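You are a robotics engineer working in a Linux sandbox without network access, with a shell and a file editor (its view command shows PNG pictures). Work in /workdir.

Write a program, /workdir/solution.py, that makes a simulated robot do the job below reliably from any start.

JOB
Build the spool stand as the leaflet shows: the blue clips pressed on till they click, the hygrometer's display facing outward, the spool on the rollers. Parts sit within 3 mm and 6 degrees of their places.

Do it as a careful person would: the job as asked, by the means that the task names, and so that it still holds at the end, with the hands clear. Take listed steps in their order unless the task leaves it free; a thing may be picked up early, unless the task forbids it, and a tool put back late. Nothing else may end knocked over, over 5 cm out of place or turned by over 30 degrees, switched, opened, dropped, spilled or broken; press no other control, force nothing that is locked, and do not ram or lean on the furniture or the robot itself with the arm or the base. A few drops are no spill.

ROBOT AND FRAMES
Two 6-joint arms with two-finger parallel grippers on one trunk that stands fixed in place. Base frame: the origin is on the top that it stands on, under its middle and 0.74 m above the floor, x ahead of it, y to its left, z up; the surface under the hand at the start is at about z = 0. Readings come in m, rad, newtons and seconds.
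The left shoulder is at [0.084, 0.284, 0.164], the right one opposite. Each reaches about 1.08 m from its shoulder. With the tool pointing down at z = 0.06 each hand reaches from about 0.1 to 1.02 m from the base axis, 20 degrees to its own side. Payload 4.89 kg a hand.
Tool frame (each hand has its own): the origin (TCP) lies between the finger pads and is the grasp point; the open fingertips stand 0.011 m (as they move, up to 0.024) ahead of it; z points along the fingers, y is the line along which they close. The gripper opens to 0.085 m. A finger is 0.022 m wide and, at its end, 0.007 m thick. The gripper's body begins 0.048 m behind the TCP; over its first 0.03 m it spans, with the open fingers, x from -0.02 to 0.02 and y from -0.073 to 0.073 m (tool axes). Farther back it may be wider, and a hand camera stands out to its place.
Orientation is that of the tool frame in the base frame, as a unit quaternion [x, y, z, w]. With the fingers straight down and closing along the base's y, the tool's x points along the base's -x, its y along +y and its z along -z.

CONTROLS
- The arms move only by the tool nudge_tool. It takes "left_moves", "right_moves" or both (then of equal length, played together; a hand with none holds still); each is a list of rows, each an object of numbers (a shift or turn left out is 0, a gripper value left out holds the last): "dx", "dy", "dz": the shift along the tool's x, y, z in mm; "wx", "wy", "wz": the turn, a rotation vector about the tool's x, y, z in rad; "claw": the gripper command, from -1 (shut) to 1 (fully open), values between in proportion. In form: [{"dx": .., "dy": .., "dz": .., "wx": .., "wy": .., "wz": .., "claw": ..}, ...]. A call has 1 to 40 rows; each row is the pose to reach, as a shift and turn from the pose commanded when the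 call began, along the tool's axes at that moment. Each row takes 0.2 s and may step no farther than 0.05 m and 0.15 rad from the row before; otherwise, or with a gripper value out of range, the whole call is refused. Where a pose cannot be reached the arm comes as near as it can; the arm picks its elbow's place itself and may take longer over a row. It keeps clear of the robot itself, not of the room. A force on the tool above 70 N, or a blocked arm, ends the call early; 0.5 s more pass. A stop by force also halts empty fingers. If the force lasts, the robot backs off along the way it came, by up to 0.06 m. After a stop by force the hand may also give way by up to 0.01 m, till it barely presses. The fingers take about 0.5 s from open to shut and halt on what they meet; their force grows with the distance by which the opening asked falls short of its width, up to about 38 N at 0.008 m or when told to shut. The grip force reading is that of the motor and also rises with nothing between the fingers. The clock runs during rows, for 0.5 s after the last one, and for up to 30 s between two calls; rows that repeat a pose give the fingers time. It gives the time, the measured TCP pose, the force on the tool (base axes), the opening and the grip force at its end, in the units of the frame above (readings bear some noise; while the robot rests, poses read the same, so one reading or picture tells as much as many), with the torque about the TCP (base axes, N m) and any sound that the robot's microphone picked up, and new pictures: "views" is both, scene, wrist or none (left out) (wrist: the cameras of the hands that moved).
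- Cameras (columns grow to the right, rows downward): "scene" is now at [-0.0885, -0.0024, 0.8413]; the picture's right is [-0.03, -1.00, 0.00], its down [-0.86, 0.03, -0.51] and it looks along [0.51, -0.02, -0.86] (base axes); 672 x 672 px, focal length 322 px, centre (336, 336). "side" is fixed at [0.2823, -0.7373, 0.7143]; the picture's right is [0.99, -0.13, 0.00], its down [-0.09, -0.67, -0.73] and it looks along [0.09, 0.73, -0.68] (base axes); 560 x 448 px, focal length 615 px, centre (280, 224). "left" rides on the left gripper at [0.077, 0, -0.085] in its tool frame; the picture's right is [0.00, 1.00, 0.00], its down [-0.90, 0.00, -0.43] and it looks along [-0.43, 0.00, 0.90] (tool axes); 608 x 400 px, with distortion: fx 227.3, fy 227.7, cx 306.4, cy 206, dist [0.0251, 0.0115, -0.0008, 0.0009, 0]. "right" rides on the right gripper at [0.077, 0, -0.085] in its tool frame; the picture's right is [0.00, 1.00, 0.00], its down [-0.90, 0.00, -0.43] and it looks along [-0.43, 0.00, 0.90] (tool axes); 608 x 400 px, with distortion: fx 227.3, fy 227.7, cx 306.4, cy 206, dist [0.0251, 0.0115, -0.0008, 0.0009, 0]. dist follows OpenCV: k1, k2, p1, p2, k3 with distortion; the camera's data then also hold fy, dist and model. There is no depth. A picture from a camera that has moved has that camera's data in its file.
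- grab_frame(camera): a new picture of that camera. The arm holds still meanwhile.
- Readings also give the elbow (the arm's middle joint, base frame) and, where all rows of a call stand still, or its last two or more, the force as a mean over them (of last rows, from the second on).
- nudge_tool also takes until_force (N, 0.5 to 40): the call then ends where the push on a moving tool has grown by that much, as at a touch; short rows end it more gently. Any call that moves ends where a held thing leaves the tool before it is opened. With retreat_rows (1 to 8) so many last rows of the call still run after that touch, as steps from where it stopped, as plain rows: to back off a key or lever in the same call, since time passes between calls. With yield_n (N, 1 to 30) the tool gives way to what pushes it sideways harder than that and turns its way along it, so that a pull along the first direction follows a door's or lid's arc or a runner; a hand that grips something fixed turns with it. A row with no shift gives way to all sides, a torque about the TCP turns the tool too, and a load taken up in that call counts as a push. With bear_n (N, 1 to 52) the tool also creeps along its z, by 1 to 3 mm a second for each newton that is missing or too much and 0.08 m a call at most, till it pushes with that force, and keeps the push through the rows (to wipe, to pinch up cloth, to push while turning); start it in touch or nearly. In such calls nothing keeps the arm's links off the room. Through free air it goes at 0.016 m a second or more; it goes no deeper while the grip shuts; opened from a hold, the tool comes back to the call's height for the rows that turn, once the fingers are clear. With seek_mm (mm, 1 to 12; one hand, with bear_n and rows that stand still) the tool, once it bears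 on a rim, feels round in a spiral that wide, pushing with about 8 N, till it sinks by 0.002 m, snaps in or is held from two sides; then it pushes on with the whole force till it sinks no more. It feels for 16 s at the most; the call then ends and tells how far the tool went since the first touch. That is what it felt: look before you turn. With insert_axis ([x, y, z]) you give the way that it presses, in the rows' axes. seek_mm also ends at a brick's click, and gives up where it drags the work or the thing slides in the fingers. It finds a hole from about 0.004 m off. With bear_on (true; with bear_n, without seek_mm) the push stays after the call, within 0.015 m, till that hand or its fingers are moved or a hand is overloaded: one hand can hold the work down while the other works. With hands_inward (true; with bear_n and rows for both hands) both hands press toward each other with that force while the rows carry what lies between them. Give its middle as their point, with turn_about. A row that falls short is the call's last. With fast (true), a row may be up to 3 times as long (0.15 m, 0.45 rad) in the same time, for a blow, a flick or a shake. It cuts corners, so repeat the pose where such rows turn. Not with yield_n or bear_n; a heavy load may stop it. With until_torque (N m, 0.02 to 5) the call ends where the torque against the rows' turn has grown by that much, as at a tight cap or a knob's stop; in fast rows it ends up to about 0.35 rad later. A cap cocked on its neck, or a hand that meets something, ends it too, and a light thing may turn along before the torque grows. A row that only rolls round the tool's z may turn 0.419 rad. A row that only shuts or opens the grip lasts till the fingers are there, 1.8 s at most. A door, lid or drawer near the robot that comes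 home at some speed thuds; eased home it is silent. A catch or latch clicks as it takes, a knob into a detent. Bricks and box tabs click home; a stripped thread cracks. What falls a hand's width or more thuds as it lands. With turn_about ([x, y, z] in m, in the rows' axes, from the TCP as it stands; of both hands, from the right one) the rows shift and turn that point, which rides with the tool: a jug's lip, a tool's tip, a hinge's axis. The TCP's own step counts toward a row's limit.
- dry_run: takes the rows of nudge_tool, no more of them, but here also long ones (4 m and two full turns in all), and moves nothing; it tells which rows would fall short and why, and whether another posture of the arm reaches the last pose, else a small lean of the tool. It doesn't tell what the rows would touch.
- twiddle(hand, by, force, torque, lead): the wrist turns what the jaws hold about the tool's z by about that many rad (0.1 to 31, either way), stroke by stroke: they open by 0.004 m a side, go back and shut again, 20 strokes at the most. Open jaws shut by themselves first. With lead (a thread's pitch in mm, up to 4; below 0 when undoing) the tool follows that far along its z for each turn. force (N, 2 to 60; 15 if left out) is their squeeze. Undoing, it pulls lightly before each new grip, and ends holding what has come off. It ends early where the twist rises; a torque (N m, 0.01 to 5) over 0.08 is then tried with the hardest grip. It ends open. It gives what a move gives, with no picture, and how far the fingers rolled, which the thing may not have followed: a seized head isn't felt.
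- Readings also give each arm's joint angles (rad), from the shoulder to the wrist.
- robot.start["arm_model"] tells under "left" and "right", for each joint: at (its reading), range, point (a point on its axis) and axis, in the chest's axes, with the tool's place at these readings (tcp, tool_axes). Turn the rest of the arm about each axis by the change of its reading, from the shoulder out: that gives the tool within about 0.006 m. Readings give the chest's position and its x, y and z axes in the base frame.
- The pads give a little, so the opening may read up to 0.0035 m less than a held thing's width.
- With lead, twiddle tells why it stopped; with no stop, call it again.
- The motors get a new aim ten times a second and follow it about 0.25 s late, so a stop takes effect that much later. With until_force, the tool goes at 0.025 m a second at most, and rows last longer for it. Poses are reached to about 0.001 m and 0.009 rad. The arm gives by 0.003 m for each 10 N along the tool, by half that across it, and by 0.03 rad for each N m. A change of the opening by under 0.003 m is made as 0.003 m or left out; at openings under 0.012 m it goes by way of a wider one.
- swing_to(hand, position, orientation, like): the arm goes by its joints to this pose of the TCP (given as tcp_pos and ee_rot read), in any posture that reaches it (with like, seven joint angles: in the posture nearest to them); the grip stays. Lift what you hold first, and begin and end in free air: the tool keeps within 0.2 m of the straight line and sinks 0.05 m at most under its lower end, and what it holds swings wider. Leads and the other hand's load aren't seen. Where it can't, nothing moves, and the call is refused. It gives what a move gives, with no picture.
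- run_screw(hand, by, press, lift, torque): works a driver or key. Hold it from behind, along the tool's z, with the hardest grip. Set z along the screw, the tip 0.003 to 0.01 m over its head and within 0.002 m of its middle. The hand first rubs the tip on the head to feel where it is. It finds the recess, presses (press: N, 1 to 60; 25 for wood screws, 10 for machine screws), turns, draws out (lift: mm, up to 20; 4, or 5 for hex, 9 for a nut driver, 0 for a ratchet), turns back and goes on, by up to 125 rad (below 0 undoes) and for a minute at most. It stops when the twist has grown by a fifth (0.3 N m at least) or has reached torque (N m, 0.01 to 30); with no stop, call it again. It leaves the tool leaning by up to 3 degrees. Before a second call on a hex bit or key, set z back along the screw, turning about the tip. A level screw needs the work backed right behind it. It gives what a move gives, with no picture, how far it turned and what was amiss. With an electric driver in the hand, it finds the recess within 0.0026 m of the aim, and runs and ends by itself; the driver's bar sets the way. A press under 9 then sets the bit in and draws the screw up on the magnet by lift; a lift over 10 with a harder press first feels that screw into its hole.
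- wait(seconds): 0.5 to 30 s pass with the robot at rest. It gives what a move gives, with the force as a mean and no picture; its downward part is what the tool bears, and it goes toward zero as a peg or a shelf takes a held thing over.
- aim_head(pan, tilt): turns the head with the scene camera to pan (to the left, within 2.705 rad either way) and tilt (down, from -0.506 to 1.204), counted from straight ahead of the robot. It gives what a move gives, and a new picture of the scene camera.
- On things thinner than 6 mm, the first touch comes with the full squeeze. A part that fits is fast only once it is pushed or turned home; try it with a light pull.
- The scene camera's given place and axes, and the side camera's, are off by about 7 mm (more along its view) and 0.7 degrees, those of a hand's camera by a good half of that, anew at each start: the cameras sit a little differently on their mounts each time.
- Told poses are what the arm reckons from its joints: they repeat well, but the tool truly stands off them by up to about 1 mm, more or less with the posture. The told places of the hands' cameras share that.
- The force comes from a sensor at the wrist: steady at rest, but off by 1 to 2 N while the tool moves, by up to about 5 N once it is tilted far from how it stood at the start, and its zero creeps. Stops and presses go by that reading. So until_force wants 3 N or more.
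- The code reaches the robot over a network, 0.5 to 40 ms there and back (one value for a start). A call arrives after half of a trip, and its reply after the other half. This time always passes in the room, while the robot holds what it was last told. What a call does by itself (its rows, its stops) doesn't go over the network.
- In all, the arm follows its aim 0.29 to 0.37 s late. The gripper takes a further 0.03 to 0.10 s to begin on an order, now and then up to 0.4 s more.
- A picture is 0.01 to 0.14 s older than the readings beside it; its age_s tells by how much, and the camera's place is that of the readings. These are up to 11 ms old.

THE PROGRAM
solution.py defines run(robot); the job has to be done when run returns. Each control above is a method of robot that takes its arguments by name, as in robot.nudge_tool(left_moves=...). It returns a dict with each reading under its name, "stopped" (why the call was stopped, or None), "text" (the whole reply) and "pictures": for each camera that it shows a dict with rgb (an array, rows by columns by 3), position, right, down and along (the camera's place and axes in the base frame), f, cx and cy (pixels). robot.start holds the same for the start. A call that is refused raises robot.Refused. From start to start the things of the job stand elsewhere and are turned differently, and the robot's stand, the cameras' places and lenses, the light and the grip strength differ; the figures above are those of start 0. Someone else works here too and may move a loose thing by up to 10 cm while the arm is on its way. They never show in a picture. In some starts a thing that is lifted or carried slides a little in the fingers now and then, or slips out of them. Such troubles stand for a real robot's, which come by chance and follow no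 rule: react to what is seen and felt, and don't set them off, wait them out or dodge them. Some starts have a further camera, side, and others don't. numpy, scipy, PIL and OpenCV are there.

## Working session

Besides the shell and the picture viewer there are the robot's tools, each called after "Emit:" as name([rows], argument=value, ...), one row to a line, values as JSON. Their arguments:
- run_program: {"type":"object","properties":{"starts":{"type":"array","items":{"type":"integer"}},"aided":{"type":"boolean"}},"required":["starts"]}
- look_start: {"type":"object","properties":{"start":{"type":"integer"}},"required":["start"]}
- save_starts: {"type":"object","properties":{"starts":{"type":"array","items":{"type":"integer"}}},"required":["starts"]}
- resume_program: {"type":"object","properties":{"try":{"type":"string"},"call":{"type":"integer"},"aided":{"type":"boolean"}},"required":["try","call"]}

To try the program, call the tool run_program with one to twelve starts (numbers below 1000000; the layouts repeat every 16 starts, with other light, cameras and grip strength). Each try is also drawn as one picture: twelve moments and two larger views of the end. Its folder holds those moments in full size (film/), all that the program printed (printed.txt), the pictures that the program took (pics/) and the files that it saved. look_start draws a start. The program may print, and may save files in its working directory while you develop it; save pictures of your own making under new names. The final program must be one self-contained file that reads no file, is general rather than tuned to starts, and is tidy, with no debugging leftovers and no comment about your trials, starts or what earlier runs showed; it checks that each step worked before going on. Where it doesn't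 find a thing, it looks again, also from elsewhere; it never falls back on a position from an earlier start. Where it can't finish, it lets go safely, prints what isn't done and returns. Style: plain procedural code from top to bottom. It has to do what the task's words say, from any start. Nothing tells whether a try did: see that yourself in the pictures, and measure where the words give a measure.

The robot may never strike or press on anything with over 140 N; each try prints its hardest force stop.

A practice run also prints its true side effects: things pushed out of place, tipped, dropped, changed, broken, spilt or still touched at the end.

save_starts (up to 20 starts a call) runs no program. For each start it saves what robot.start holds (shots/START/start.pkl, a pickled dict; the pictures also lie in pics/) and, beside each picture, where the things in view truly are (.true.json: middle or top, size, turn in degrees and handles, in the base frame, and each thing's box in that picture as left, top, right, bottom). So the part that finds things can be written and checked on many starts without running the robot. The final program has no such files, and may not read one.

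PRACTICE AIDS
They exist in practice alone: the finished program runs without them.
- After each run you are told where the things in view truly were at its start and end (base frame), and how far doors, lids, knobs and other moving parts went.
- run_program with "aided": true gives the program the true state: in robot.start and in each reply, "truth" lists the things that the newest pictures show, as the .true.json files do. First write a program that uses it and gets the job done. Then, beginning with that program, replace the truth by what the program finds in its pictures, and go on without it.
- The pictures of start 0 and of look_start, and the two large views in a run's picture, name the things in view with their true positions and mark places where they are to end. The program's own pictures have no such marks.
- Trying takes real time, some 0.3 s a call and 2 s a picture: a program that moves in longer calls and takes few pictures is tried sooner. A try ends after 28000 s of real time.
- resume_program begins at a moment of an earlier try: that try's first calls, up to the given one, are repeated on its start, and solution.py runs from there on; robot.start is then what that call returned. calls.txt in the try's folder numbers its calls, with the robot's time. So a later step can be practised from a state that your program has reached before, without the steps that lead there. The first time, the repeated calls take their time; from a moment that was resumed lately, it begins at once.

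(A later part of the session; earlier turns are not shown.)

Emit:
run_program(starts=[0])

```text
start 0: the program ran to its end; ended at 20 s after 422 calls; force stops 0; side effects: none; picture: runs/008_start0/film.png
truly, at the start (base frame, m): stand base middle [0.436, -0.057, 0.008], turned 91.0 degrees; orange side frame middle [0.417, 0.205, 0.033], turned -90.0 degrees; white roller middle [0.347, 0.244, 0.026], turned -90.0 degrees; orange side frame middle [0.463, 0.205, 0.033], turned -90.0 degrees; white roller middle [0.347, 0.164, 0.026], turned -90.0 degrees; green desiccant pod middle [0.288, -0.234, 0.022], turned -89.0 degrees; black hygrometer middle [0.484, -0.22, 0.019], turned -113.0 degrees; yellow filament eye middle [0.194, -0.305, 0.04], turned -119.0 degrees; small sample spool middle [0.432, -0.335, 0.084], turned -93.0 degrees; blue axle clip middle [0.298, 0.396, 0.006], turned 85.0 degrees; blue axle clip middle [0.398, 0.372, 0.006], turned -22.0 degrees; blue axle clip middle [0.261, -0.024, 0.006], turned 116.0 degrees; blue axle clip middle [0.526, 0.273, 0.006], turned -144.0 degrees; leaflet middle [0.645, 0.013, 0.133], turned -88.0 degrees; spool rest middle [0.432, -0.333, 0.01], turned -93.0 degrees; parts board middle [0.365, 0.205, 0.009], turned -90.0 degrees
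truly, at the end (base frame, m): stand base middle [0.436, -0.057, 0.008], turned 91.0 degrees; orange side frame middle [0.417, 0.205, 0.033], turned -90.0 degrees; white roller middle [0.347, 0.244, 0.026], turned -90.0 degrees; orange side frame middle [0.463, 0.205, 0.033], turned -90.0 degrees; white roller middle [0.347, 0.164, 0.026], turned -90.0 degrees; green desiccant pod middle [0.288, -0.234, 0.022], turned -89.0 degrees; black hygrometer middle [0.484, -0.22, 0.019], turned -113.0 degrees; yellow filament eye middle [0.194, -0.305, 0.04], turned -119.0 degrees; small sample spool middle [0.432, -0.335, 0.084], turned -93.0 degrees; blue axle clip middle [0.298, 0.396, 0.006], turned 85.0 degrees; blue axle clip middle [0.398, 0.372, 0.006], turned -22.0 degrees; blue axle clip middle [0.261, -0.024, 0.006], turned 116.0 degrees; blue axle clip middle [0.526, 0.273, 0.006], turned -144.0 degrees; spool rest middle [0.432, -0.333, 0.01], turned -93.0 degrees; guide rest middle [0.194, -0.305, 0.007], turned -119.0 degrees
[-0.17582909 -0.12004342  1.69834355  1.57830012  1.57079633 -0.17782909] [-0.176, -0.12, 0.0, 1.698, 1.578, 1.571, -0.178] [517.9196154  365.23011743 341.11985978] [517.9 365.1 341. ]
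[0.36820961 0.22896682 1.53069309 1.76152586 1.57151622 0.36820893] [0.368, 0.229, 0.0, 1.531, 1.761, 1.571, 0.368] [554.41915074 -85.86656829 262.27890656] [554.6 -85.8 262.5]
left hand would fall short: row 31, 32, 33, 34, 35, 36, 37, 38, 39 (row 31: the arm would meet the robot's body; short by 0.004 m and 0.0 rad; no clear posture reaches the last pose from here)
right hand would fall short: row 37, 38, 39 (row 37: the arm can't take that pose from this posture; short by 0.004 m and 0.0 rad; no clear posture reaches the last pose from here; it does with the tool turned by [0.122, 0.227, 0.0] rad about the base axes)
left hand would fall short: row 36, 37, 38, 39 (row 36: the arm would meet the robot's body; short by 0.003 m and 0.0 rad; no clear posture reaches the last pose from here)
right hand would fall short: row 8, 9, 10, 11, 12, 13, 14, 15, 16, 17, 18, 19, 20, 21, 22, 23, 24, 25, 26, 27, 28, 29, 30, 31, 32, 33, 34, 35, 36, 37, 38, 39 (row 8: joint 6 at its end (1 is at the shoulder); short by 0.005 m and 0.349 rad; no clear posture reaches the last pose from here)
```

```bash
cd /workdir; ls; ls dev src runs; cat src/p0_head.py; cat src/p2_arm.py
```

```text
dev
pics
runs
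shots
solution.py
src
start0
tt.py
dev:
C0.npy
C0left.npy
cal0.py
col.py
e1.py
e2.py
e3.py
e4.py
e5.py
e6.py
fit0.py
fit1.py
fit2.py
geo.py
k0.py
lib0.py
mont.py
shp.py

runs:
002_start1
003_start0
004_start0
004_start1
005_start0
006_start0
007_start0
008_start0

src:
p0_head.py
p2_arm.py
"""Builds the spool stand of the leaflet: frames, rollers, clips, pod, hygrometer, eye, spool.

Lengths are in mm. A pose is a 4 x 4 matrix in the robot's base frame. Each part's own frame
has z up and x along the stand base, as the part sits in the finished stand.
"""
import itertools

import cv2
import numpy as np
from scipy.spatial import ConvexHull
from scipy.spatial.transform import Rotation

HANDS = ("left", "right")
SIDE = {"left": 1, "right": -1}
X, Y, Z = np.eye(3)
STATE = {}
THINGS = []


class Trouble(Exception):
    """A step cannot go on as planned."""


# ---------------------------------------------------------------- poses

def pose(place=(0, 0, 0), turn=(0, 0, 0)):
    T = np.eye(4)
    T[:3, :3] = cv2.Rodrigues(np.array(turn, float))[0]
    T[:3, 3] = place
    return T


def spin(axis, degrees):
    return pose(turn=np.radians(degrees) * np.asarray(axis))


def from_axes(place, y, z):
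    T = pose(place)
    T[:3, :3] = np.column_stack([np.cross(y, z), y, z])
    return T


def inv(T):
    back = np.eye(4)
    back[:3, :3] = T[:3, :3].T
    back[:3, 3] = -T[:3, :3].T @ T[:3, 3]
    return back


def apply(T, points):
    return np.asarray(points) @ T[:3, :3].T + T[:3, 3]


def rotvec(T):
    return Rotation.from_matrix(T[:3, :3]).as_rotvec()


def raised(T, height):
    return pose(Z * height) @ T


def unit(v):
    return v / (np.linalg.norm(v, axis=-1, keepdims=True) + 1e-12)


def between(A, B, share):
    step = inv(A) @ B
    return A @ pose(step[:3, 3] * share, rotvec(step) * share)


def distance(A, B):
    return np.linalg.norm(A[:3, 3] - B[:3, 3])


def angle(A, B):
    return np.degrees(np.linalg.norm(rotvec(inv(A) @ B)))


# ---------------------------------------------------------------- arms

UPPER_ARM, FOREARM, SHOULDER_OFFSET, WRIST_OFFSET, WRIST_LINK, TOOL_LENGTH = 425, 392, 138, 134, 100, 242
CAMERA_PLACE = np.array([77.0, 0.0, -85.0])
CAMERA_AXIS = unit(np.array([-0.43, 0.0, 0.903]))
DOWN = spin(Y, 180)


def read_arms(start):
    """Takes each arm's foot and joint ranges from the start's arm model."""
    for hand in HANDS:
        model = start["arm_model"][hand]
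        foot = np.array(start["chest position"]) + np.array(model["point"][0]) @ np.array(start["chest axes"])
        STATE["foot", hand] = 1000 * foot
        STATE["range", hand] = np.delete(np.array(model["range"]), 2, axis=0) + [0.08, -0.08]


def joints_for(hand, T):
    """The six joint angles that put the tool at T with the elbow up, or None."""
    s = SIDE[hand]
    wrist = T[:3, 3] - TOOL_LENGTH * T[:3, 2] - STATE["foot", hand]
    radius = np.hypot(wrist[0], wrist[1])
    if radius < WRIST_OFFSET + 15:
        return None
    heading = np.arctan2(wrist[1], wrist[0]) + s * np.arcsin(WRIST_OFFSET / radius)
    R = pose(turn=-heading * Z)[:3, :3] @ T[:3, :3]
    roll = np.arccos(np.clip(-s * R[1, 2], -1, 1))
    pitch = np.arctan2(-R[0, 2], -R[2, 2])
    ahead = np.sqrt(radius ** 2 - WRIST_OFFSET ** 2) - WRIST_LINK * np.cos(pitch)
    up = wrist[2] + WRIST_LINK * np.sin(pitch)
    bend = (ahead ** 2 + up ** 2 - UPPER_ARM ** 2 - FOREARM ** 2) / (2 * UPPER_ARM * FOREARM)
    if abs(bend) > 0.96 or np.sin(roll) < 0.3:
        return None
    elbow = np.arccos(bend)
    shoulder = np.arctan2(ahead, up) - np.arctan2(FOREARM * np.sin(elbow), UPPER_ARM + FOREARM * np.cos(elbow))
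    tool_x = (pose(turn=pitch * Y) @ pose(turn=s * roll * X))[:3, :3].T @ R[:, 0]
    q = np.array([-s * heading, shoulder, elbow, shoulder + elbow - pitch, roll, np.arctan2(tool_x[2], -tool_x[0])])
    limits = STATE["range", hand]
    return q if np.all((q > limits[:, 0]) & (q < limits[:, 1])) else None


def links(hand, q):
    """The frames of shoulder, upper arm, forearm, wrist and tool at joint angles q."""
    s = SIDE[hand]
    shoulder = pose(STATE["foot", hand], -s * q[0] * Z)
    upper = shoulder @ pose(turn=q[1] * Y)
    fore = upper @ pose(UPPER_ARM * Z, q[2] * Y)
    wrist = fore @ pose(FOREARM * Z, -q[3] * Y)
    flange = wrist @ pose((WRIST_LINK, -s * WRIST_OFFSET, 0), s * q[4] * X) @ pose(turn=q[5] * Y)
    return shoulder, upper, fore, wrist, flange @ from_axes(-s * TOOL_LENGTH * Y, -s * Z, -s * Y)


def tool_at(hand, q):
    return links(hand, q)[-1]


def beads(a, b, radius):
    """Spheres (x, y, z, radius) that fill the capsule from a to b."""
    a, b = np.array(a, float), np.array(b, float)
    share = np.linspace(0, 1, 2 + int(np.linalg.norm(b - a) / (0.6 * radius)))[:, None]
    return np.column_stack([a + share * (b - a), np.full(len(share), radius)])


def moved(T, spheres):
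    return np.column_stack([apply(T, spheres[:, :3]), spheres[:, 3]])


def link_spheres(s):
    side = -s * Y
    return (np.vstack([beads(-164 * Z, -90 * Z, 72), beads(-90 * Z, 10 * Z, 62), beads(0 * Z, 155 * side, 62)]),
            np.vstack([beads(SHOULDER_OFFSET * side, SHOULDER_OFFSET * side + UPPER_ARM * Z, 54),
                       beads(UPPER_ARM * Z, 150 * side + UPPER_ARM * Z, 62)]),
            np.vstack([beads(7 * side, 7 * side + FOREARM * Z, 44), beads(FOREARM * Z - 15 * side, FOREARM * Z + 90 * side, 42)]),
            beads(WRIST_OFFSET * side - 30 * X, WRIST_OFFSET * side + 70 * X, 42),
            beads(-(TOOL_LENGTH + 25) * Z, -150 * Z, 42))


LINK_SPHERES = {hand: link_spheres(SIDE[hand]) for hand in HANDS}
HAND_SPHERES = np.vstack([beads(-150 * Z, -105 * Z, 40), beads((-18, -25, -82), (-18, 25, -82), 18),
                          beads((18, -25, -82), (18, 25, -82), 18), beads((0, -20, -69), (0, 20, -69), 21),
                          beads((82, -6, -95), (82, 6, -95), 27), beads((40, 0, -125), (75, 0, -110), 22)])
POLE = np.vstack([beads((0, 0, 0), (0, 0, 10), 55), beads((0, 0, 0), (-60, 0, 850), 35)])


def tip_depth(gap):
    """How far the fingertips stand ahead of the TCP at this opening."""
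    return np.sqrt(57 ** 2 - (gap / 2 - 5.3) ** 2) - 32.3


def finger_spheres(gap):
    key = "fingers", round(gap)
    if key not in STATE:
        tip, half = tip_depth(gap), gap / 2
        pad = [(x, y, z, 0.3) for x in np.linspace(-10.7, 10.7, 7) for y in (0.3, 3.5, 6.7) for z in (-0.3, -3, -6, -10, -15, -21, -28, -37)]
        one = np.vstack([pad, beads((0, 7, -11), (0, 9, -36), 5), beads((-6, 12, -44), (6, 12, -44), 9),
                         beads((-11, 28, -48), (11, 28, -48), 9)]) + [0, half, tip, 0]
        for x in (-10, 10):
            one = np.vstack([one, beads((x, half + 28, tip - 50), (x, 55, -80), 10), beads((x, half + 11, tip - 48), (x, 16, -75), 9)])
        STATE[key] = np.vstack([one, one * [1, -1, 1, 1]])
    return STATE[key]


def arm_spheres(hand, q):
    """One array of spheres for each link, from the foot to the gripper's body and camera."""
    frames = links(hand, q)
    return [moved(T, spheres) for T, spheres in zip(frames, LINK_SPHERES[hand])] + [moved(frames[-1], HAND_SPHERES)]


def sphere_gap(a, b):
    square = (a[:, :3] ** 2).sum(1)[:, None] + (b[:, :3] ** 2).sum(1) - 2 * a[:, :3] @ b[:, :3].T
    return (np.sqrt(np.maximum(square, 0)) - a[:, 3:] - b[:, 3]).min()
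```

```bash
cd /workdir; cat dev/shp.py; cat dev/fit0.py; cat dev/fit2.py; cat dev/lib0.py; cat dev/geo.py; cat tt.py
```

```text
from geo import *
def box(x0,x1,y0,y1,z0,z1): return np.array([[x,y,z] for x in(x0,x1) for y in(y0,y1) for z in(z0,z1)],float)
def prism(prof,y0,y1): return np.array([[x,y,z] for x,z in prof for y in(y0,y1)],float)
def disc(r,y0,y1,n=32,z=0): return prism([(r*np.cos(a),z+r*np.sin(a)) for a in np.arange(n)*2*np.pi/n],y0,y1)
def planes(V):
    E=ConvexHull(V).equations; return E[np.unique(E.round(6)+0.0,axis=0,return_index=True)[1]]
def inside(P,hulls):
    return np.any([(P@E[:,:3].T+E[:,3]).max(1)<0 for E in hulls],0) if hulls else np.zeros(len(P),bool)
def build(pieces,marks=(),step=2.0):
    """returns samples as (i,j,frac) into the stacked vertex list"""
    H=[planes(V) for V in pieces]; out=[]; off=0
    for k,(V,E) in enumerate(zip(pieces,H)):
        on=abs(V@E[:,:3].T+E[:,3])<1e-4
        for i in range(len(V)):
            for j in range(i):
                f=np.flatnonzero(on[i]&on[j])
                if len(f)<2: continue
                a,b=E[f[0],:3],E[f[1],:3]; n=max(1,int(np.linalg.norm(V[i]-V[j])/step)); t=(np.arange(n)+0.5)/n
                P=V[i]+t[:,None]*(V[j]-V[i]); keep=np.ones(n,bool)
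                for m,o in((a,b),(b,a)):
                    w=o-(o@m)*m; keep&=~inside(P+0.1*w/np.linalg.norm(w)-0.01*m,H[:k]+H[k+1:])
                out+=[(off+i,off+j,s,*a,*b,0) for s in t[keep]]
        off+=len(V)
    for loop,nrm in marks:
        for i in range(len(loop)):
            j=(i+1)%len(loop); n=max(1,int(np.linalg.norm(loop[i]-loop[j])/step))
            out+=[(off+i,off+j,s,*nrm,*nrm,1) for s in (np.arange(n)+0.5)/n]
        off+=len(loop)
    return np.array(out),H
def points(pieces,marks,S):
    V=np.vstack(list(pieces)+[m[0] for m in marks]); a,b=V[S[:,0].astype(int)],V[S[:,1].astype(int)]
    return a+S[:,2:3]*(b-a),(b-a)/np.linalg.norm(b-a,axis=1)[:,None]
def blocked(eye,P,H,margin=0.4):
    D=P-eye; L=np.linalg.norm(D,axis=1); hit=np.zeros(len(P),bool)
    for E in H:
        num=-(E[:,:3]@eye+E[:,3]+0.05); den=D@E[:,:3].T; den[abs(den)<1e-9]=1e-9; t=num/den
        lo=np.where(den<0,t,0).max(1); hi=np.where(den>0,t,9).min(1)
        hit|=(lo<hi)&(lo<1-margin/L)&(hi>0)
    return hit
def tip(gap): return 11+np.sqrt(57**2-(gap/2-5.3)**2)-43.2
def fingers(gap):
    t=tip(gap); g=gap/2; out=[]
    for s in(1,-1):
        out+=[box(-11,11,s*g,s*(g+7),t-38,t),
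              np.vstack([box(-8,8,s*g,s*(g+11),t-8,t-7),box(-14,14,s*(g+2),s*(g+33),t-50,t-44)]),
              np.vstack([box(-20,20,s*(g+1),s*(g+32),t-56,t-46),box(-20,20,s*6,s*72,-90,-70)])]
    return out+[box(-38,38,-45,45,-100,-70),box(-20,20,-20,20,-100,-50)]
from shp import *
import sys
def rect(x,y,a,b,z): return np.array([[x-a/2,y-b/2,z],[x+a/2,y-b/2,z],[x+a/2,y+b/2,z],[x-a/2,y+b/2,z]],float)
UP=(0,0,1)
def base(p): return [box(-120,120,-48,48,0,16)],[(rect(p['sx'],p['sy1'],p['sl'],p['sw'],16),UP),(rect(p['sx'],p['sy2'],p['sl'],p['sw'],16),UP),(rect(p['px'],p['py'],p['pa'],p['pb'],16),UP),(rect(p['ex'],p['ey'],p['ea'],p['eb'],16),UP),(rect(p['hx'],p['hy'],p['ha'],p['hb'],16),UP)]
def mm(v):
    v=dict(v); v['T']=v['T'].copy(); v['T'][:3,3]*=1000
    r=v['r']; v['tool']=pose(np.array(r['left_tcp_pos'])*1000,Rot.from_quat(r['left_ee_rot']).as_rotvec()); v['gap']=r['left_finger_gap']*1000
    v['g']=cv2.GaussianBlur(v['rgb'],(0,0),0.5); return v
def fmask(v,C,d=7):
    m=np.zeros(v['ok'].shape,np.uint8)
    for V in fingers(v['gap']):
        q=move(inv(v['T']@C)@v['tool'],V); q[:,2]=np.maximum(q[:,2],5)
        u=(q/q[:,2:])[:,:2]*[v['K'][0,0],v['K'][1,1]]+v['K'][:2,2]
        cv2.fillConvexPoly(m,cv2.convexHull(u.round().astype(np.int32)),1)
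    return cv2.dilate(m|~v['ok'],np.ones((d,d)))>0
def hits(v,C,T,P,D,S,H,reach,others=()):
    Tc=v['T']@C; eye=move(inv(T),Tc[:3,3]); fa=((eye-P)*S[:,3:6]).sum(1)>0; fb=((eye-P)*S[:,6:9]).sum(1)>0
    sharp=((S[:,3:6]*S[:,6:9]).sum(1)<0.9)|(S[:,9]>0)
    ok=((fa!=fb)|(fa&fb&sharp))&~blocked(eye,P,H)
    for To,Ho in others: ok&=~blocked(move(inv(To),Tc[:3,3]),move(inv(To)@T,P),Ho)
    ok&=move(inv(Tc)@T,P)[:,2]>20
    i=np.flatnonzero(ok); u=project(v,Tc,move(T,P[i])); t=project(v,Tc,move(T,P[i]+D[i]*0.1))-u; t/=np.linalg.norm(t,axis=1)[:,None]+1e-12; n=t[:,::-1]*[1,-1]
    h,w=v['ok'].shape; k=(u[:,0]>4)&(u[:,0]<w-5)&(u[:,1]>4)&(u[:,1]<h-5); k[k]=~v['fm'][u[k,1].round().astype(int),u[k,0].round().astype(int)]
    i,u,n,t=i[k],u[k],n[k],t[k]
    if not len(i): return i,u,n,np.zeros(0),u
    s=np.arange(-reach-1,reach+1.01,0.25); prof=0
    for o in(-1,0,1):
        q=(u[:,None]+s[None,:,None]*n[:,None]+o*t[:,None]).astype(np.float32); prof=prof+cv2.remap(v['g'],q[...,0],q[...,1],cv2.INTER_CUBIC)/3
    g=np.linalg.norm(prof[:,4:]-prof[:,:-4],axis=2); s=s[2:-2]
    pk=np.zeros_like(g); pk[:,1:-1]=(g[:,1:-1]>=g[:,:-2])&(g[:,1:-1]>=g[:,2:])
    j=(g*pk*np.exp(-0.5*(s/reach)**2)).argmax(1).clip(1,len(s)-2); r=np.arange(len(i))
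    d=s[j]+0.25*0.5*(g[r,j-1]-g[r,j+1])/np.minimum(g[r,j-1]-2*g[r,j]+g[r,j+1],-1e-6)
    wgt=np.clip((g[r,j]-5)/15,0,1)*pk[r,j]; d=np.clip(d,-reach-1,reach+1)
    return i,u+d[:,None]*n,n,wgt,u
def fit(V,C,T,fn,par,free,sig,calib=False,reaches=(4,3,2,1.5,1.5),step=2.0,others=(),sc=0.4):
    par=dict(par); sig=np.array(sig,float)
    for reach in reaches:
        pc,mk=fn(par); S,H=build(pc,mk,step); P,D=points(pc,mk,S); O=[]
        for v in V: v['fm']=fmask(v,C); O.append(hits(v,C,T,P,D,S,H,reach,others))
        def un(x):
            p=dict(par); p.update({k:par[k]+a for k,a in zip(free,x[12:])})
            T2=T.copy(); T2[:3,:3]=Rot.from_rotvec(x[3:6]*0.01).as_matrix()@T[:3,:3]; T2[:3,3]+=x[:3]
            return T2,C@pose(x[6:9],x[9:12]*0.01),p
        def f(x):
            T2,C2,p=un(x); W=move(T2,points(*fn(p),S)[0])
            return np.concatenate([((project(v,v['T']@C2,W[o[0]])-o[1])*o[2]).sum(1)*o[3] for v,o in zip(V,O)])
        pr=np.r_[sig,[5 if calib else 1e-4]*6,[2]*len(free)]; x=np.zeros(len(pr))
        for it in range(5):
            r=f(x); J=np.array([(f(x+1e-3*e)-r)/1e-3 for e in np.eye(len(x))]).T; w=1/(1+(r/max(sc,reach/5))**2)
            x-=np.linalg.solve(J.T@(J*w[:,None])+np.diag(0.3/pr**2),J.T@(w*r)+0.3*x/pr**2)
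        T,C,par=un(x)
    print('med',np.median(abs(r[r!=0])).round(3),'n',(r!=0).sum(),'T',T[:3,3].round(2),np.degrees(Rot.from_matrix(T[:3,:3]).as_euler('xyz')).round(2),{k:round(float(par[k]),2) for k in free})
    return T,C,par,O
def show(V,O,out='../pics/a.png',size=600,cols=3):
    ims=[]
    for v,o in zip(V,O):
        if len(o[0])<5: continue
        lo=o[4].min(0)-6; hi=o[4].max(0)+6; s=size/max(hi[0]-lo[0],(hi[1]-lo[1])*1.5)
        im=cv2.warpAffine(v['rgb'],np.array([[s,0,-s*lo[0]],[0,s,-s*lo[1]]]),(size,size*2//3),flags=cv2.INTER_CUBIC).clip(0,255).astype(np.uint8)
        for u in o[4]: cv2.circle(im,tuple(((u-lo)*s).round().astype(int)),1,(0,255,0),-1)
        ims.append(im[::-1,::-1])
    while len(ims)%cols: ims.append(ims[0]*0)
    Image.fromarray(np.vstack([np.hstack(ims[j:j+cols]) for j in range(0,len(ims),cols)])).save(out)
L=lambda *n:[mm(load(f'../runs/005_start0/{k}.pkl')) for k in n]
if __name__=='__main__':
    C=np.load('C0left.npy'); C[:3,3]*=1000
    V=L(*[f'base{k}' for k in range(8)],'spool0')
    par=dict(sx=0,sy1=33.7,sy2=-33.7,sl=117,sw=8.6,px=-95,py=0,pa=28.6,pb=52.6,ex=96,ey=24,ea=14.6,eb=20.6,hx=90.5,hy=-29,ha=48.6,hb=14.6)
    T,C,par,O=fit(V,C,pose([436,-57,0],[0,0,np.radians(91)]),base,par,list(par),[5]*6,True)
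    print(C[:3,3],np.degrees(Rot.from_matrix(C[:3,:3]).as_rotvec())); np.save('C0.npy',C)
    for v in V: fit([v],C,T,base,par,[],[5,5,1e-3,1e-3,1e-3,5],reaches=(2,1.5))
    for v in V[:8]: fit([v],C,T,base,par,[],[5,5,5,5,5,5],reaches=(2,1.5))
    V=L('fing1','fing0','fing-1'); ims=[]
    for v in V:
        im=cv2.resize(v['rgb'],None,fx=3,fy=3,interpolation=cv2.INTER_CUBIC).clip(0,255).astype(np.uint8)
        for F in fingers(v['gap']):
            q=move(inv(v['T']@C)@v['tool'],F); q[:,2]=np.maximum(q[:,2],5)
            u=((q/q[:,2:])[:,:2]*[v['K'][0,0],v['K'][1,1]]+v['K'][:2,2])*3+1
            cv2.polylines(im,[cv2.convexHull(u.round().astype(np.int32))],True,(0,255,0))
        ims.append(im[::-1,::-1][:560,300:1500])
    Image.fromarray(np.vstack(ims)).save('../pics/a.png')
from fit0 import *
C=np.load('C0.npy'); Z=-1.0
rad=np.radians
def frame(p):
    P=[prism([(-58,p['z0']),(58,p['z0']),(58,p['zb']),(-58,p['zb'])],-4,4)]
    for s in(1,-1):
        c=p['c']
        for prof in ([(58,p['zb']),(58,p['ze']),(p['xe'],54),(c+p['w1'],54),(c+p['w2'],p['z2']),(c+p['w2'],p['zb'])],
                     [(c+p['w2']+2,p['zb']),(c+p['w2']+2,p['z2']),(c+p['w2'],p['z2']),(c+p['w3'],p['z3']),(c+p['w4'],p['zb'])],
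                     [(p['xd'],p['zb']),(p['xi'],54),(c-p['w1'],54),(c-p['w2'],p['z2']),(c-p['w2'],p['zb'])],
                     [(c-p['w2']-2,p['zb']),(c-p['w2']-2,p['z2']),(c-p['w2'],p['z2']),(c-p['w3'],p['z3']),(c-p['w4'],p['zb'])]):
            P.append(prism([(s*x,z) for x,z in prof],-4,4))
    return P,[]
par=dict(z0=12,zb=38,ze=48,xe=52,c=38,w1=7.2,w2=7,z2=47,w3=4,z3=44,w4=3.6,xd=16,xi=26)
V=L('frame0','frame1','frame2','frame3','frame4','roller0','roller1','roller2','roller3','clip1')
T,_,par,O=fit(V,C,pose([417,205,6+Z],[0,0,rad(-90)]),frame,par,[k for k in par if k not in('z0',)],[3]*6,reaches=(2,2,1.5,1.5),step=1.0)
VV=[V[0],V[2],V[8]]; OO=[O[0],O[2],O[8]]
def roller(p): return [disc(p['r'],-p['a'],p['a']),disc(p['R'],p['a'],p['b']),disc(p['R'],-p['b'],-p['a']),disc(p['q'],p['b'],p['l'],16),disc(p['q'],-p['l'],-p['b'],16)],[]
par=dict(r=10.3,R=12.2,a=25.5,b=29.5,l=37.5,q=3)
V=L('roller0','roller1','roller2','roller3','frame0','frame2','frame4','holes')
T,_,par,O=fit(V,C,pose([347,244,26+Z],[0,0,rad(-90)]),roller,par,list(par),[3,3,3,1,1e-3,1],reaches=(2,2,1.5,1.5),step=1.0)
T,_,par,O=fit(V,C,pose([347,164,26+Z],[0,0,rad(-90)]),roller,par,list(par),[3,3,3,1,1e-3,1],reaches=(2,2,1.5,1.5),step=1.0)
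def clip(p): return [box(-p['a'],p['a'],-p['b'],p['b'],0,p['h']),box(-p['c'],p['c'],-p['d'],p['d'],-p['s'],0)],[]
par=dict(a=11,b=6,h=12,c=6.7,d=3.8,s=7)
V=L('clip0','clip1','clip2','fing1','roller2')
T,_,par,O=fit(V,C,pose([398,372,6+Z],[0,0,rad(-22)])@pose([0,2.5,0],[rad(90),0,0]),clip,par,list(par),[3]*6,reaches=(2,2,1.5,1.5),step=1.0)
VV+=V[1:3]; OO+=O[1:3]
def bx(p): return [box(-p['a'],p['a'],-p['b'],p['b'],0,p['h'])],[]
V=L('pod0','pod1','eye0','eye1','spool1','spool2'); par=dict(a=14,b=26,h=44)
T,_,par,O=fit(V,C,pose([288,-234,Z],[0,0,rad(-89)]),bx,par,list(par),[3]*6,reaches=(2,2,1.5,1.5),step=1.0)
V=L('hyg0','hyg1','base2','base5','pod0'); par=dict(a=24,b=7,h=38)
T,_,par,O=fit(V,C,pose([484,-220,Z],[0,0,rad(-113)]),bx,par,list(par),[3]*6,reaches=(2,2,1.5,1.5),step=1.0)
VV+=V[:1]; OO+=O[:1]
def spool(p): return [disc(70,p['a'],22,48),disc(70,-22,-p['a'],48),disc(p['r'],-p['a'],p['a'],48)],[(disc(p[k],s*22,0,48)[::2],(0,s,0)) for s in(1,-1) for k in('r1','r2','r3')]
V=L('spool0','spool1','spool2','hyg0','hyg1','eye1'); par=dict(a=19,r=58,r1=58,r2=40,r3=26)
T,_,par,O=fit(V,C,pose([432,-335,84+Z],[0,0,rad(-93)]),spool,par,list(par),[3,3,3,1,1e-3,1],reaches=(4,3,2,1.5,1.5),step=3.0)
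VV+=V[:2]; OO+=O[:2]
def eye(p): return [box(-6,6,-10,10,8,p['h']),disc(p['r'],-p['w'],p['w'],24,p['zc'])[:,[1,0,2]]],[]
V=L('pod0','pod1','eye0','spool1','spool2','eye1'); par=dict(h=57,r=10,w=6,zc=58)
T,_,par,O=fit(V,C,pose([194,-305,6+Z],[0,0,rad(-119)]),eye,par,list(par),[3]*6,reaches=(2,2,1.5,1.5),step=1.0)
VV+=V[:1]; OO+=O[:1]
V=L('frame2','frame3','holes','roller0','roller1','roller2','roller3','clip2'); par=dict(a=102,b=116,h=14)
T,_,par,O=fit(V,C,pose([365,205,Z],[0,0,rad(-90)]),bx,par,list(par),[3]*6,reaches=(2,2,1.5,1.5),step=3.0)
show(VV,OO,size=660)
import numpy as np, cv2, pickle
from scipy.spatial.transform import Rotation as Rot
np.set_printoptions(precision=4, suppress=True, linewidth=160)
S = {}
def pose(h):
    r = S['r']
    return np.array(r[h+'_tcp_pos'], float), Rot.from_quat(r[h+'_ee_rot']).as_matrix()
def Rz(a): return Rot.from_euler('z', a, degrees=True).as_matrix()
def Ry(a): return Rot.from_euler('y', a, degrees=True).as_matrix()
def Rx(a): return Rot.from_euler('x', a, degrees=True).as_matrix()
DOWN = np.diag([-1., 1., -1.])
def rows_to(h, p, R, step=0.04, turn=0.12, claw=None):
    p0, R0 = pose(h)
    d = R0.T @ (np.array(p) - p0); w = Rot.from_matrix(R0.T @ R).as_rotvec()
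    n = int(max(1, np.ceil(np.linalg.norm(d)/step), np.ceil(np.linalg.norm(w)/turn)))
    rows = []
    for i in range(1, n+1):
        a = i/n
        r = dict(zip(['dx','dy','dz','wx','wy','wz'], map(float, list(d*a*1000)+list(w*a))))
        if claw is not None: r['claw'] = claw
        rows.append(r)
    return rows
def go(h, p, R, step=0.04, turn=0.12, claw=None, **kw):
    while True:
        rows = rows_to(h, p, R, step, turn, claw)
        last = len(rows) <= 40
        S['r'] = S['robot'].nudge_tool(**{h+'_moves': rows[:40]}, **kw)
        if last or S['r']['stopped']: break
    q, Q = pose(h)
    if S['r']['stopped'] or np.linalg.norm(q-p)>0.003: print('go', h, np.array(p), 'err', (q-p)*1000, np.degrees(Rot.from_matrix(Q@R.T).as_rotvec()).round(2), S['r']['stopped'], 'F', S['r'][h+'_force'], 'J', S['r'][h+'_joint angles'])
    return S['r']
def snap(c, name=None):
    r = S['robot'].grab_frame(camera=c)
    p = r['pictures'][c]
    if name:
        pickle.dump(dict(pic=p, r={k:v for k,v in S['r'].items() if k!='pictures'}, truth=r.get('truth')), open(name+'.pkl','wb'))
    return p
CAMP = np.array([0.077, 0, -0.085]); CAMA = np.array([-0.43, 0, 0.903])
def look(h, target, R, dist, name=None):
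    p = np.array(target) - R @ (CAMP + CAMA*dist)
    go(h, p, R)
    return snap(h, name)
def nud(h,rows,**kw):
    S['r']=S['robot'].nudge_tool(**{h+'_moves':rows},**kw); return S['r']
def fine(h,p,R,tol=0.25e-3,n=6):
    go(h,p,R); log=[]
    for i in range(n):
        q,Q=pose(h); e=np.linalg.norm((q-p)[:2]); a=np.linalg.norm(Rot.from_matrix(Q@R.T).as_rotvec()); log.append((round(e*1000,2),round(a*1000,1)))
        if e<tol and a<0.004: break
        go(h,p,R)
    return log
def claw(h,gap): return nud(h,[dict(claw=max(-1,min(1,gap/42.5-1)))]*3)
def st(h,tag=''):
    r=S['r']; ex={k:v for k,v in r.items() if k not in S['robot'].start and 'joints allow' not in k}
    print(tag,np.array(r[h+'_tcp_pos'])*1000,'F',r[h+'_force'],'M',r[h+'_ft_torque'],'gap',r[h+'_finger_gap'],r[h+'_gripper_force'],r['stopped'],ex)
def tipz(gap): return (11+np.sqrt(57**2-(gap/2-5.3)**2)-43.2)/1000
def tru(name):
    r=S['robot'].grab_frame(camera='side'); print('TRUTH',[(t['name'][:12],t['centre'],t['yaw'],t['tilt']) for t in r['truth'] if any(n in t['name'] for n in name.split())])
import numpy as np, cv2, pickle
from scipy.spatial import ConvexHull
from scipy.spatial.transform import Rotation as Rot
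from scipy.optimize import least_squares
from PIL import Image
np.set_printoptions(precision=4,suppress=True,linewidth=200)
def pose(p=(0,0,0),w=(0,0,0)):
    T=np.eye(4); T[:3,:3]=Rot.from_rotvec(w).as_matrix(); T[:3,3]=p; return T
def inv(T):
    I=np.eye(4); I[:3,:3]=T[:3,:3].T; I[:3,3]=-T[:3,:3].T@T[:3,3]; return I
def move(T,P): return P@T[:3,:3].T+T[:3,3]
def load(f):
    d=pickle.load(open(f,'rb')); p=d['pic']
    K=np.array([[p['f'],0,p['cx']],[0,p.get('fy',p['f']),p['cy']],[0,0,1]])
    h,w=p['rgb'].shape[:2]
    mx,my=cv2.initUndistortRectifyMap(K,np.array(p.get('dist',np.zeros(5)),float),None,K,(w,h),cv2.CV_32FC1)
    rgb=cv2.remap(p['rgb'],mx,my,cv2.INTER_CUBIC).astype(np.float32)
    T=np.eye(4); T[:3,:3]=Rot.from_matrix(np.array([p['right'],p['down'],p['along']]).T).as_matrix(); T[:3,3]=p['position']
    return dict(rgb=rgb,K=K,T=T,r=d['r'],ok=(mx>1)&(my>1)&(mx<w-2)&(my<h-2))
def project(v,T,P):
    q=move(inv(T),P); return (q/q[:,2:])[:,:2]*[v['K'][0,0],v['K'][1,1]]+v['K'][:2,2]
def rectify(v,C,Tp,xr,yr,res=0.0002):
    xs=np.arange(xr[0],xr[1],res); ys=np.arange(yr[1],yr[0],-res)
    X,Y=np.meshgrid(xs,ys); P=move(Tp,np.c_[X.ravel(),Y.ravel(),np.zeros(X.size)])
    u=project(v,v['T']@C,P).astype(np.float32).reshape(X.shape+(2,))
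    return cv2.remap(v['rgb'],u[...,0],u[...,1],cv2.INTER_CUBIC).clip(0,255).astype(np.uint8)
def grid(im,xr,yr,res,step=0.005):
    im=im.copy()
    for x in np.arange(np.ceil(xr[0]/step),xr[1]/step)*step:
        for y in np.arange(np.ceil(yr[0]/step),yr[1]/step)*step:
            c=(int(round((x-xr[0])/res)),int(round((yr[1]-y)/res)))
            big=abs(round(x/step))%2==0 and abs(round(y/step))%2==0
            cv2.circle(im,c,2 if big else 1,(0,255,255) if abs(x)<1e-6 or abs(y)<1e-6 else (0,255,0),-1)
    return im
import json,glob,sys
def truth(s):
    T={}
    for f in sorted(glob.glob(f'shots/{s}/pics/*.true.json')):
        for t in json.load(open(f))['things']:
            T[(t['name'],tuple(t['centre']))]=t
    return list(T.values())
if __name__=='__main__':
  for s in range(16):
    print('--',s, len(glob.glob(f'shots/{s}/pics/*.true.json')))
    for t in sorted(truth(s),key=lambda t:t['name']):
        print('  ',t['name'][:24].ljust(24),t['centre'],t['size'],t['yaw'],t['tilt'], {k:v for k,v in t.items() if k not in('name','centre','size','yaw','tilt','box','foot_top_z')} or '')
```

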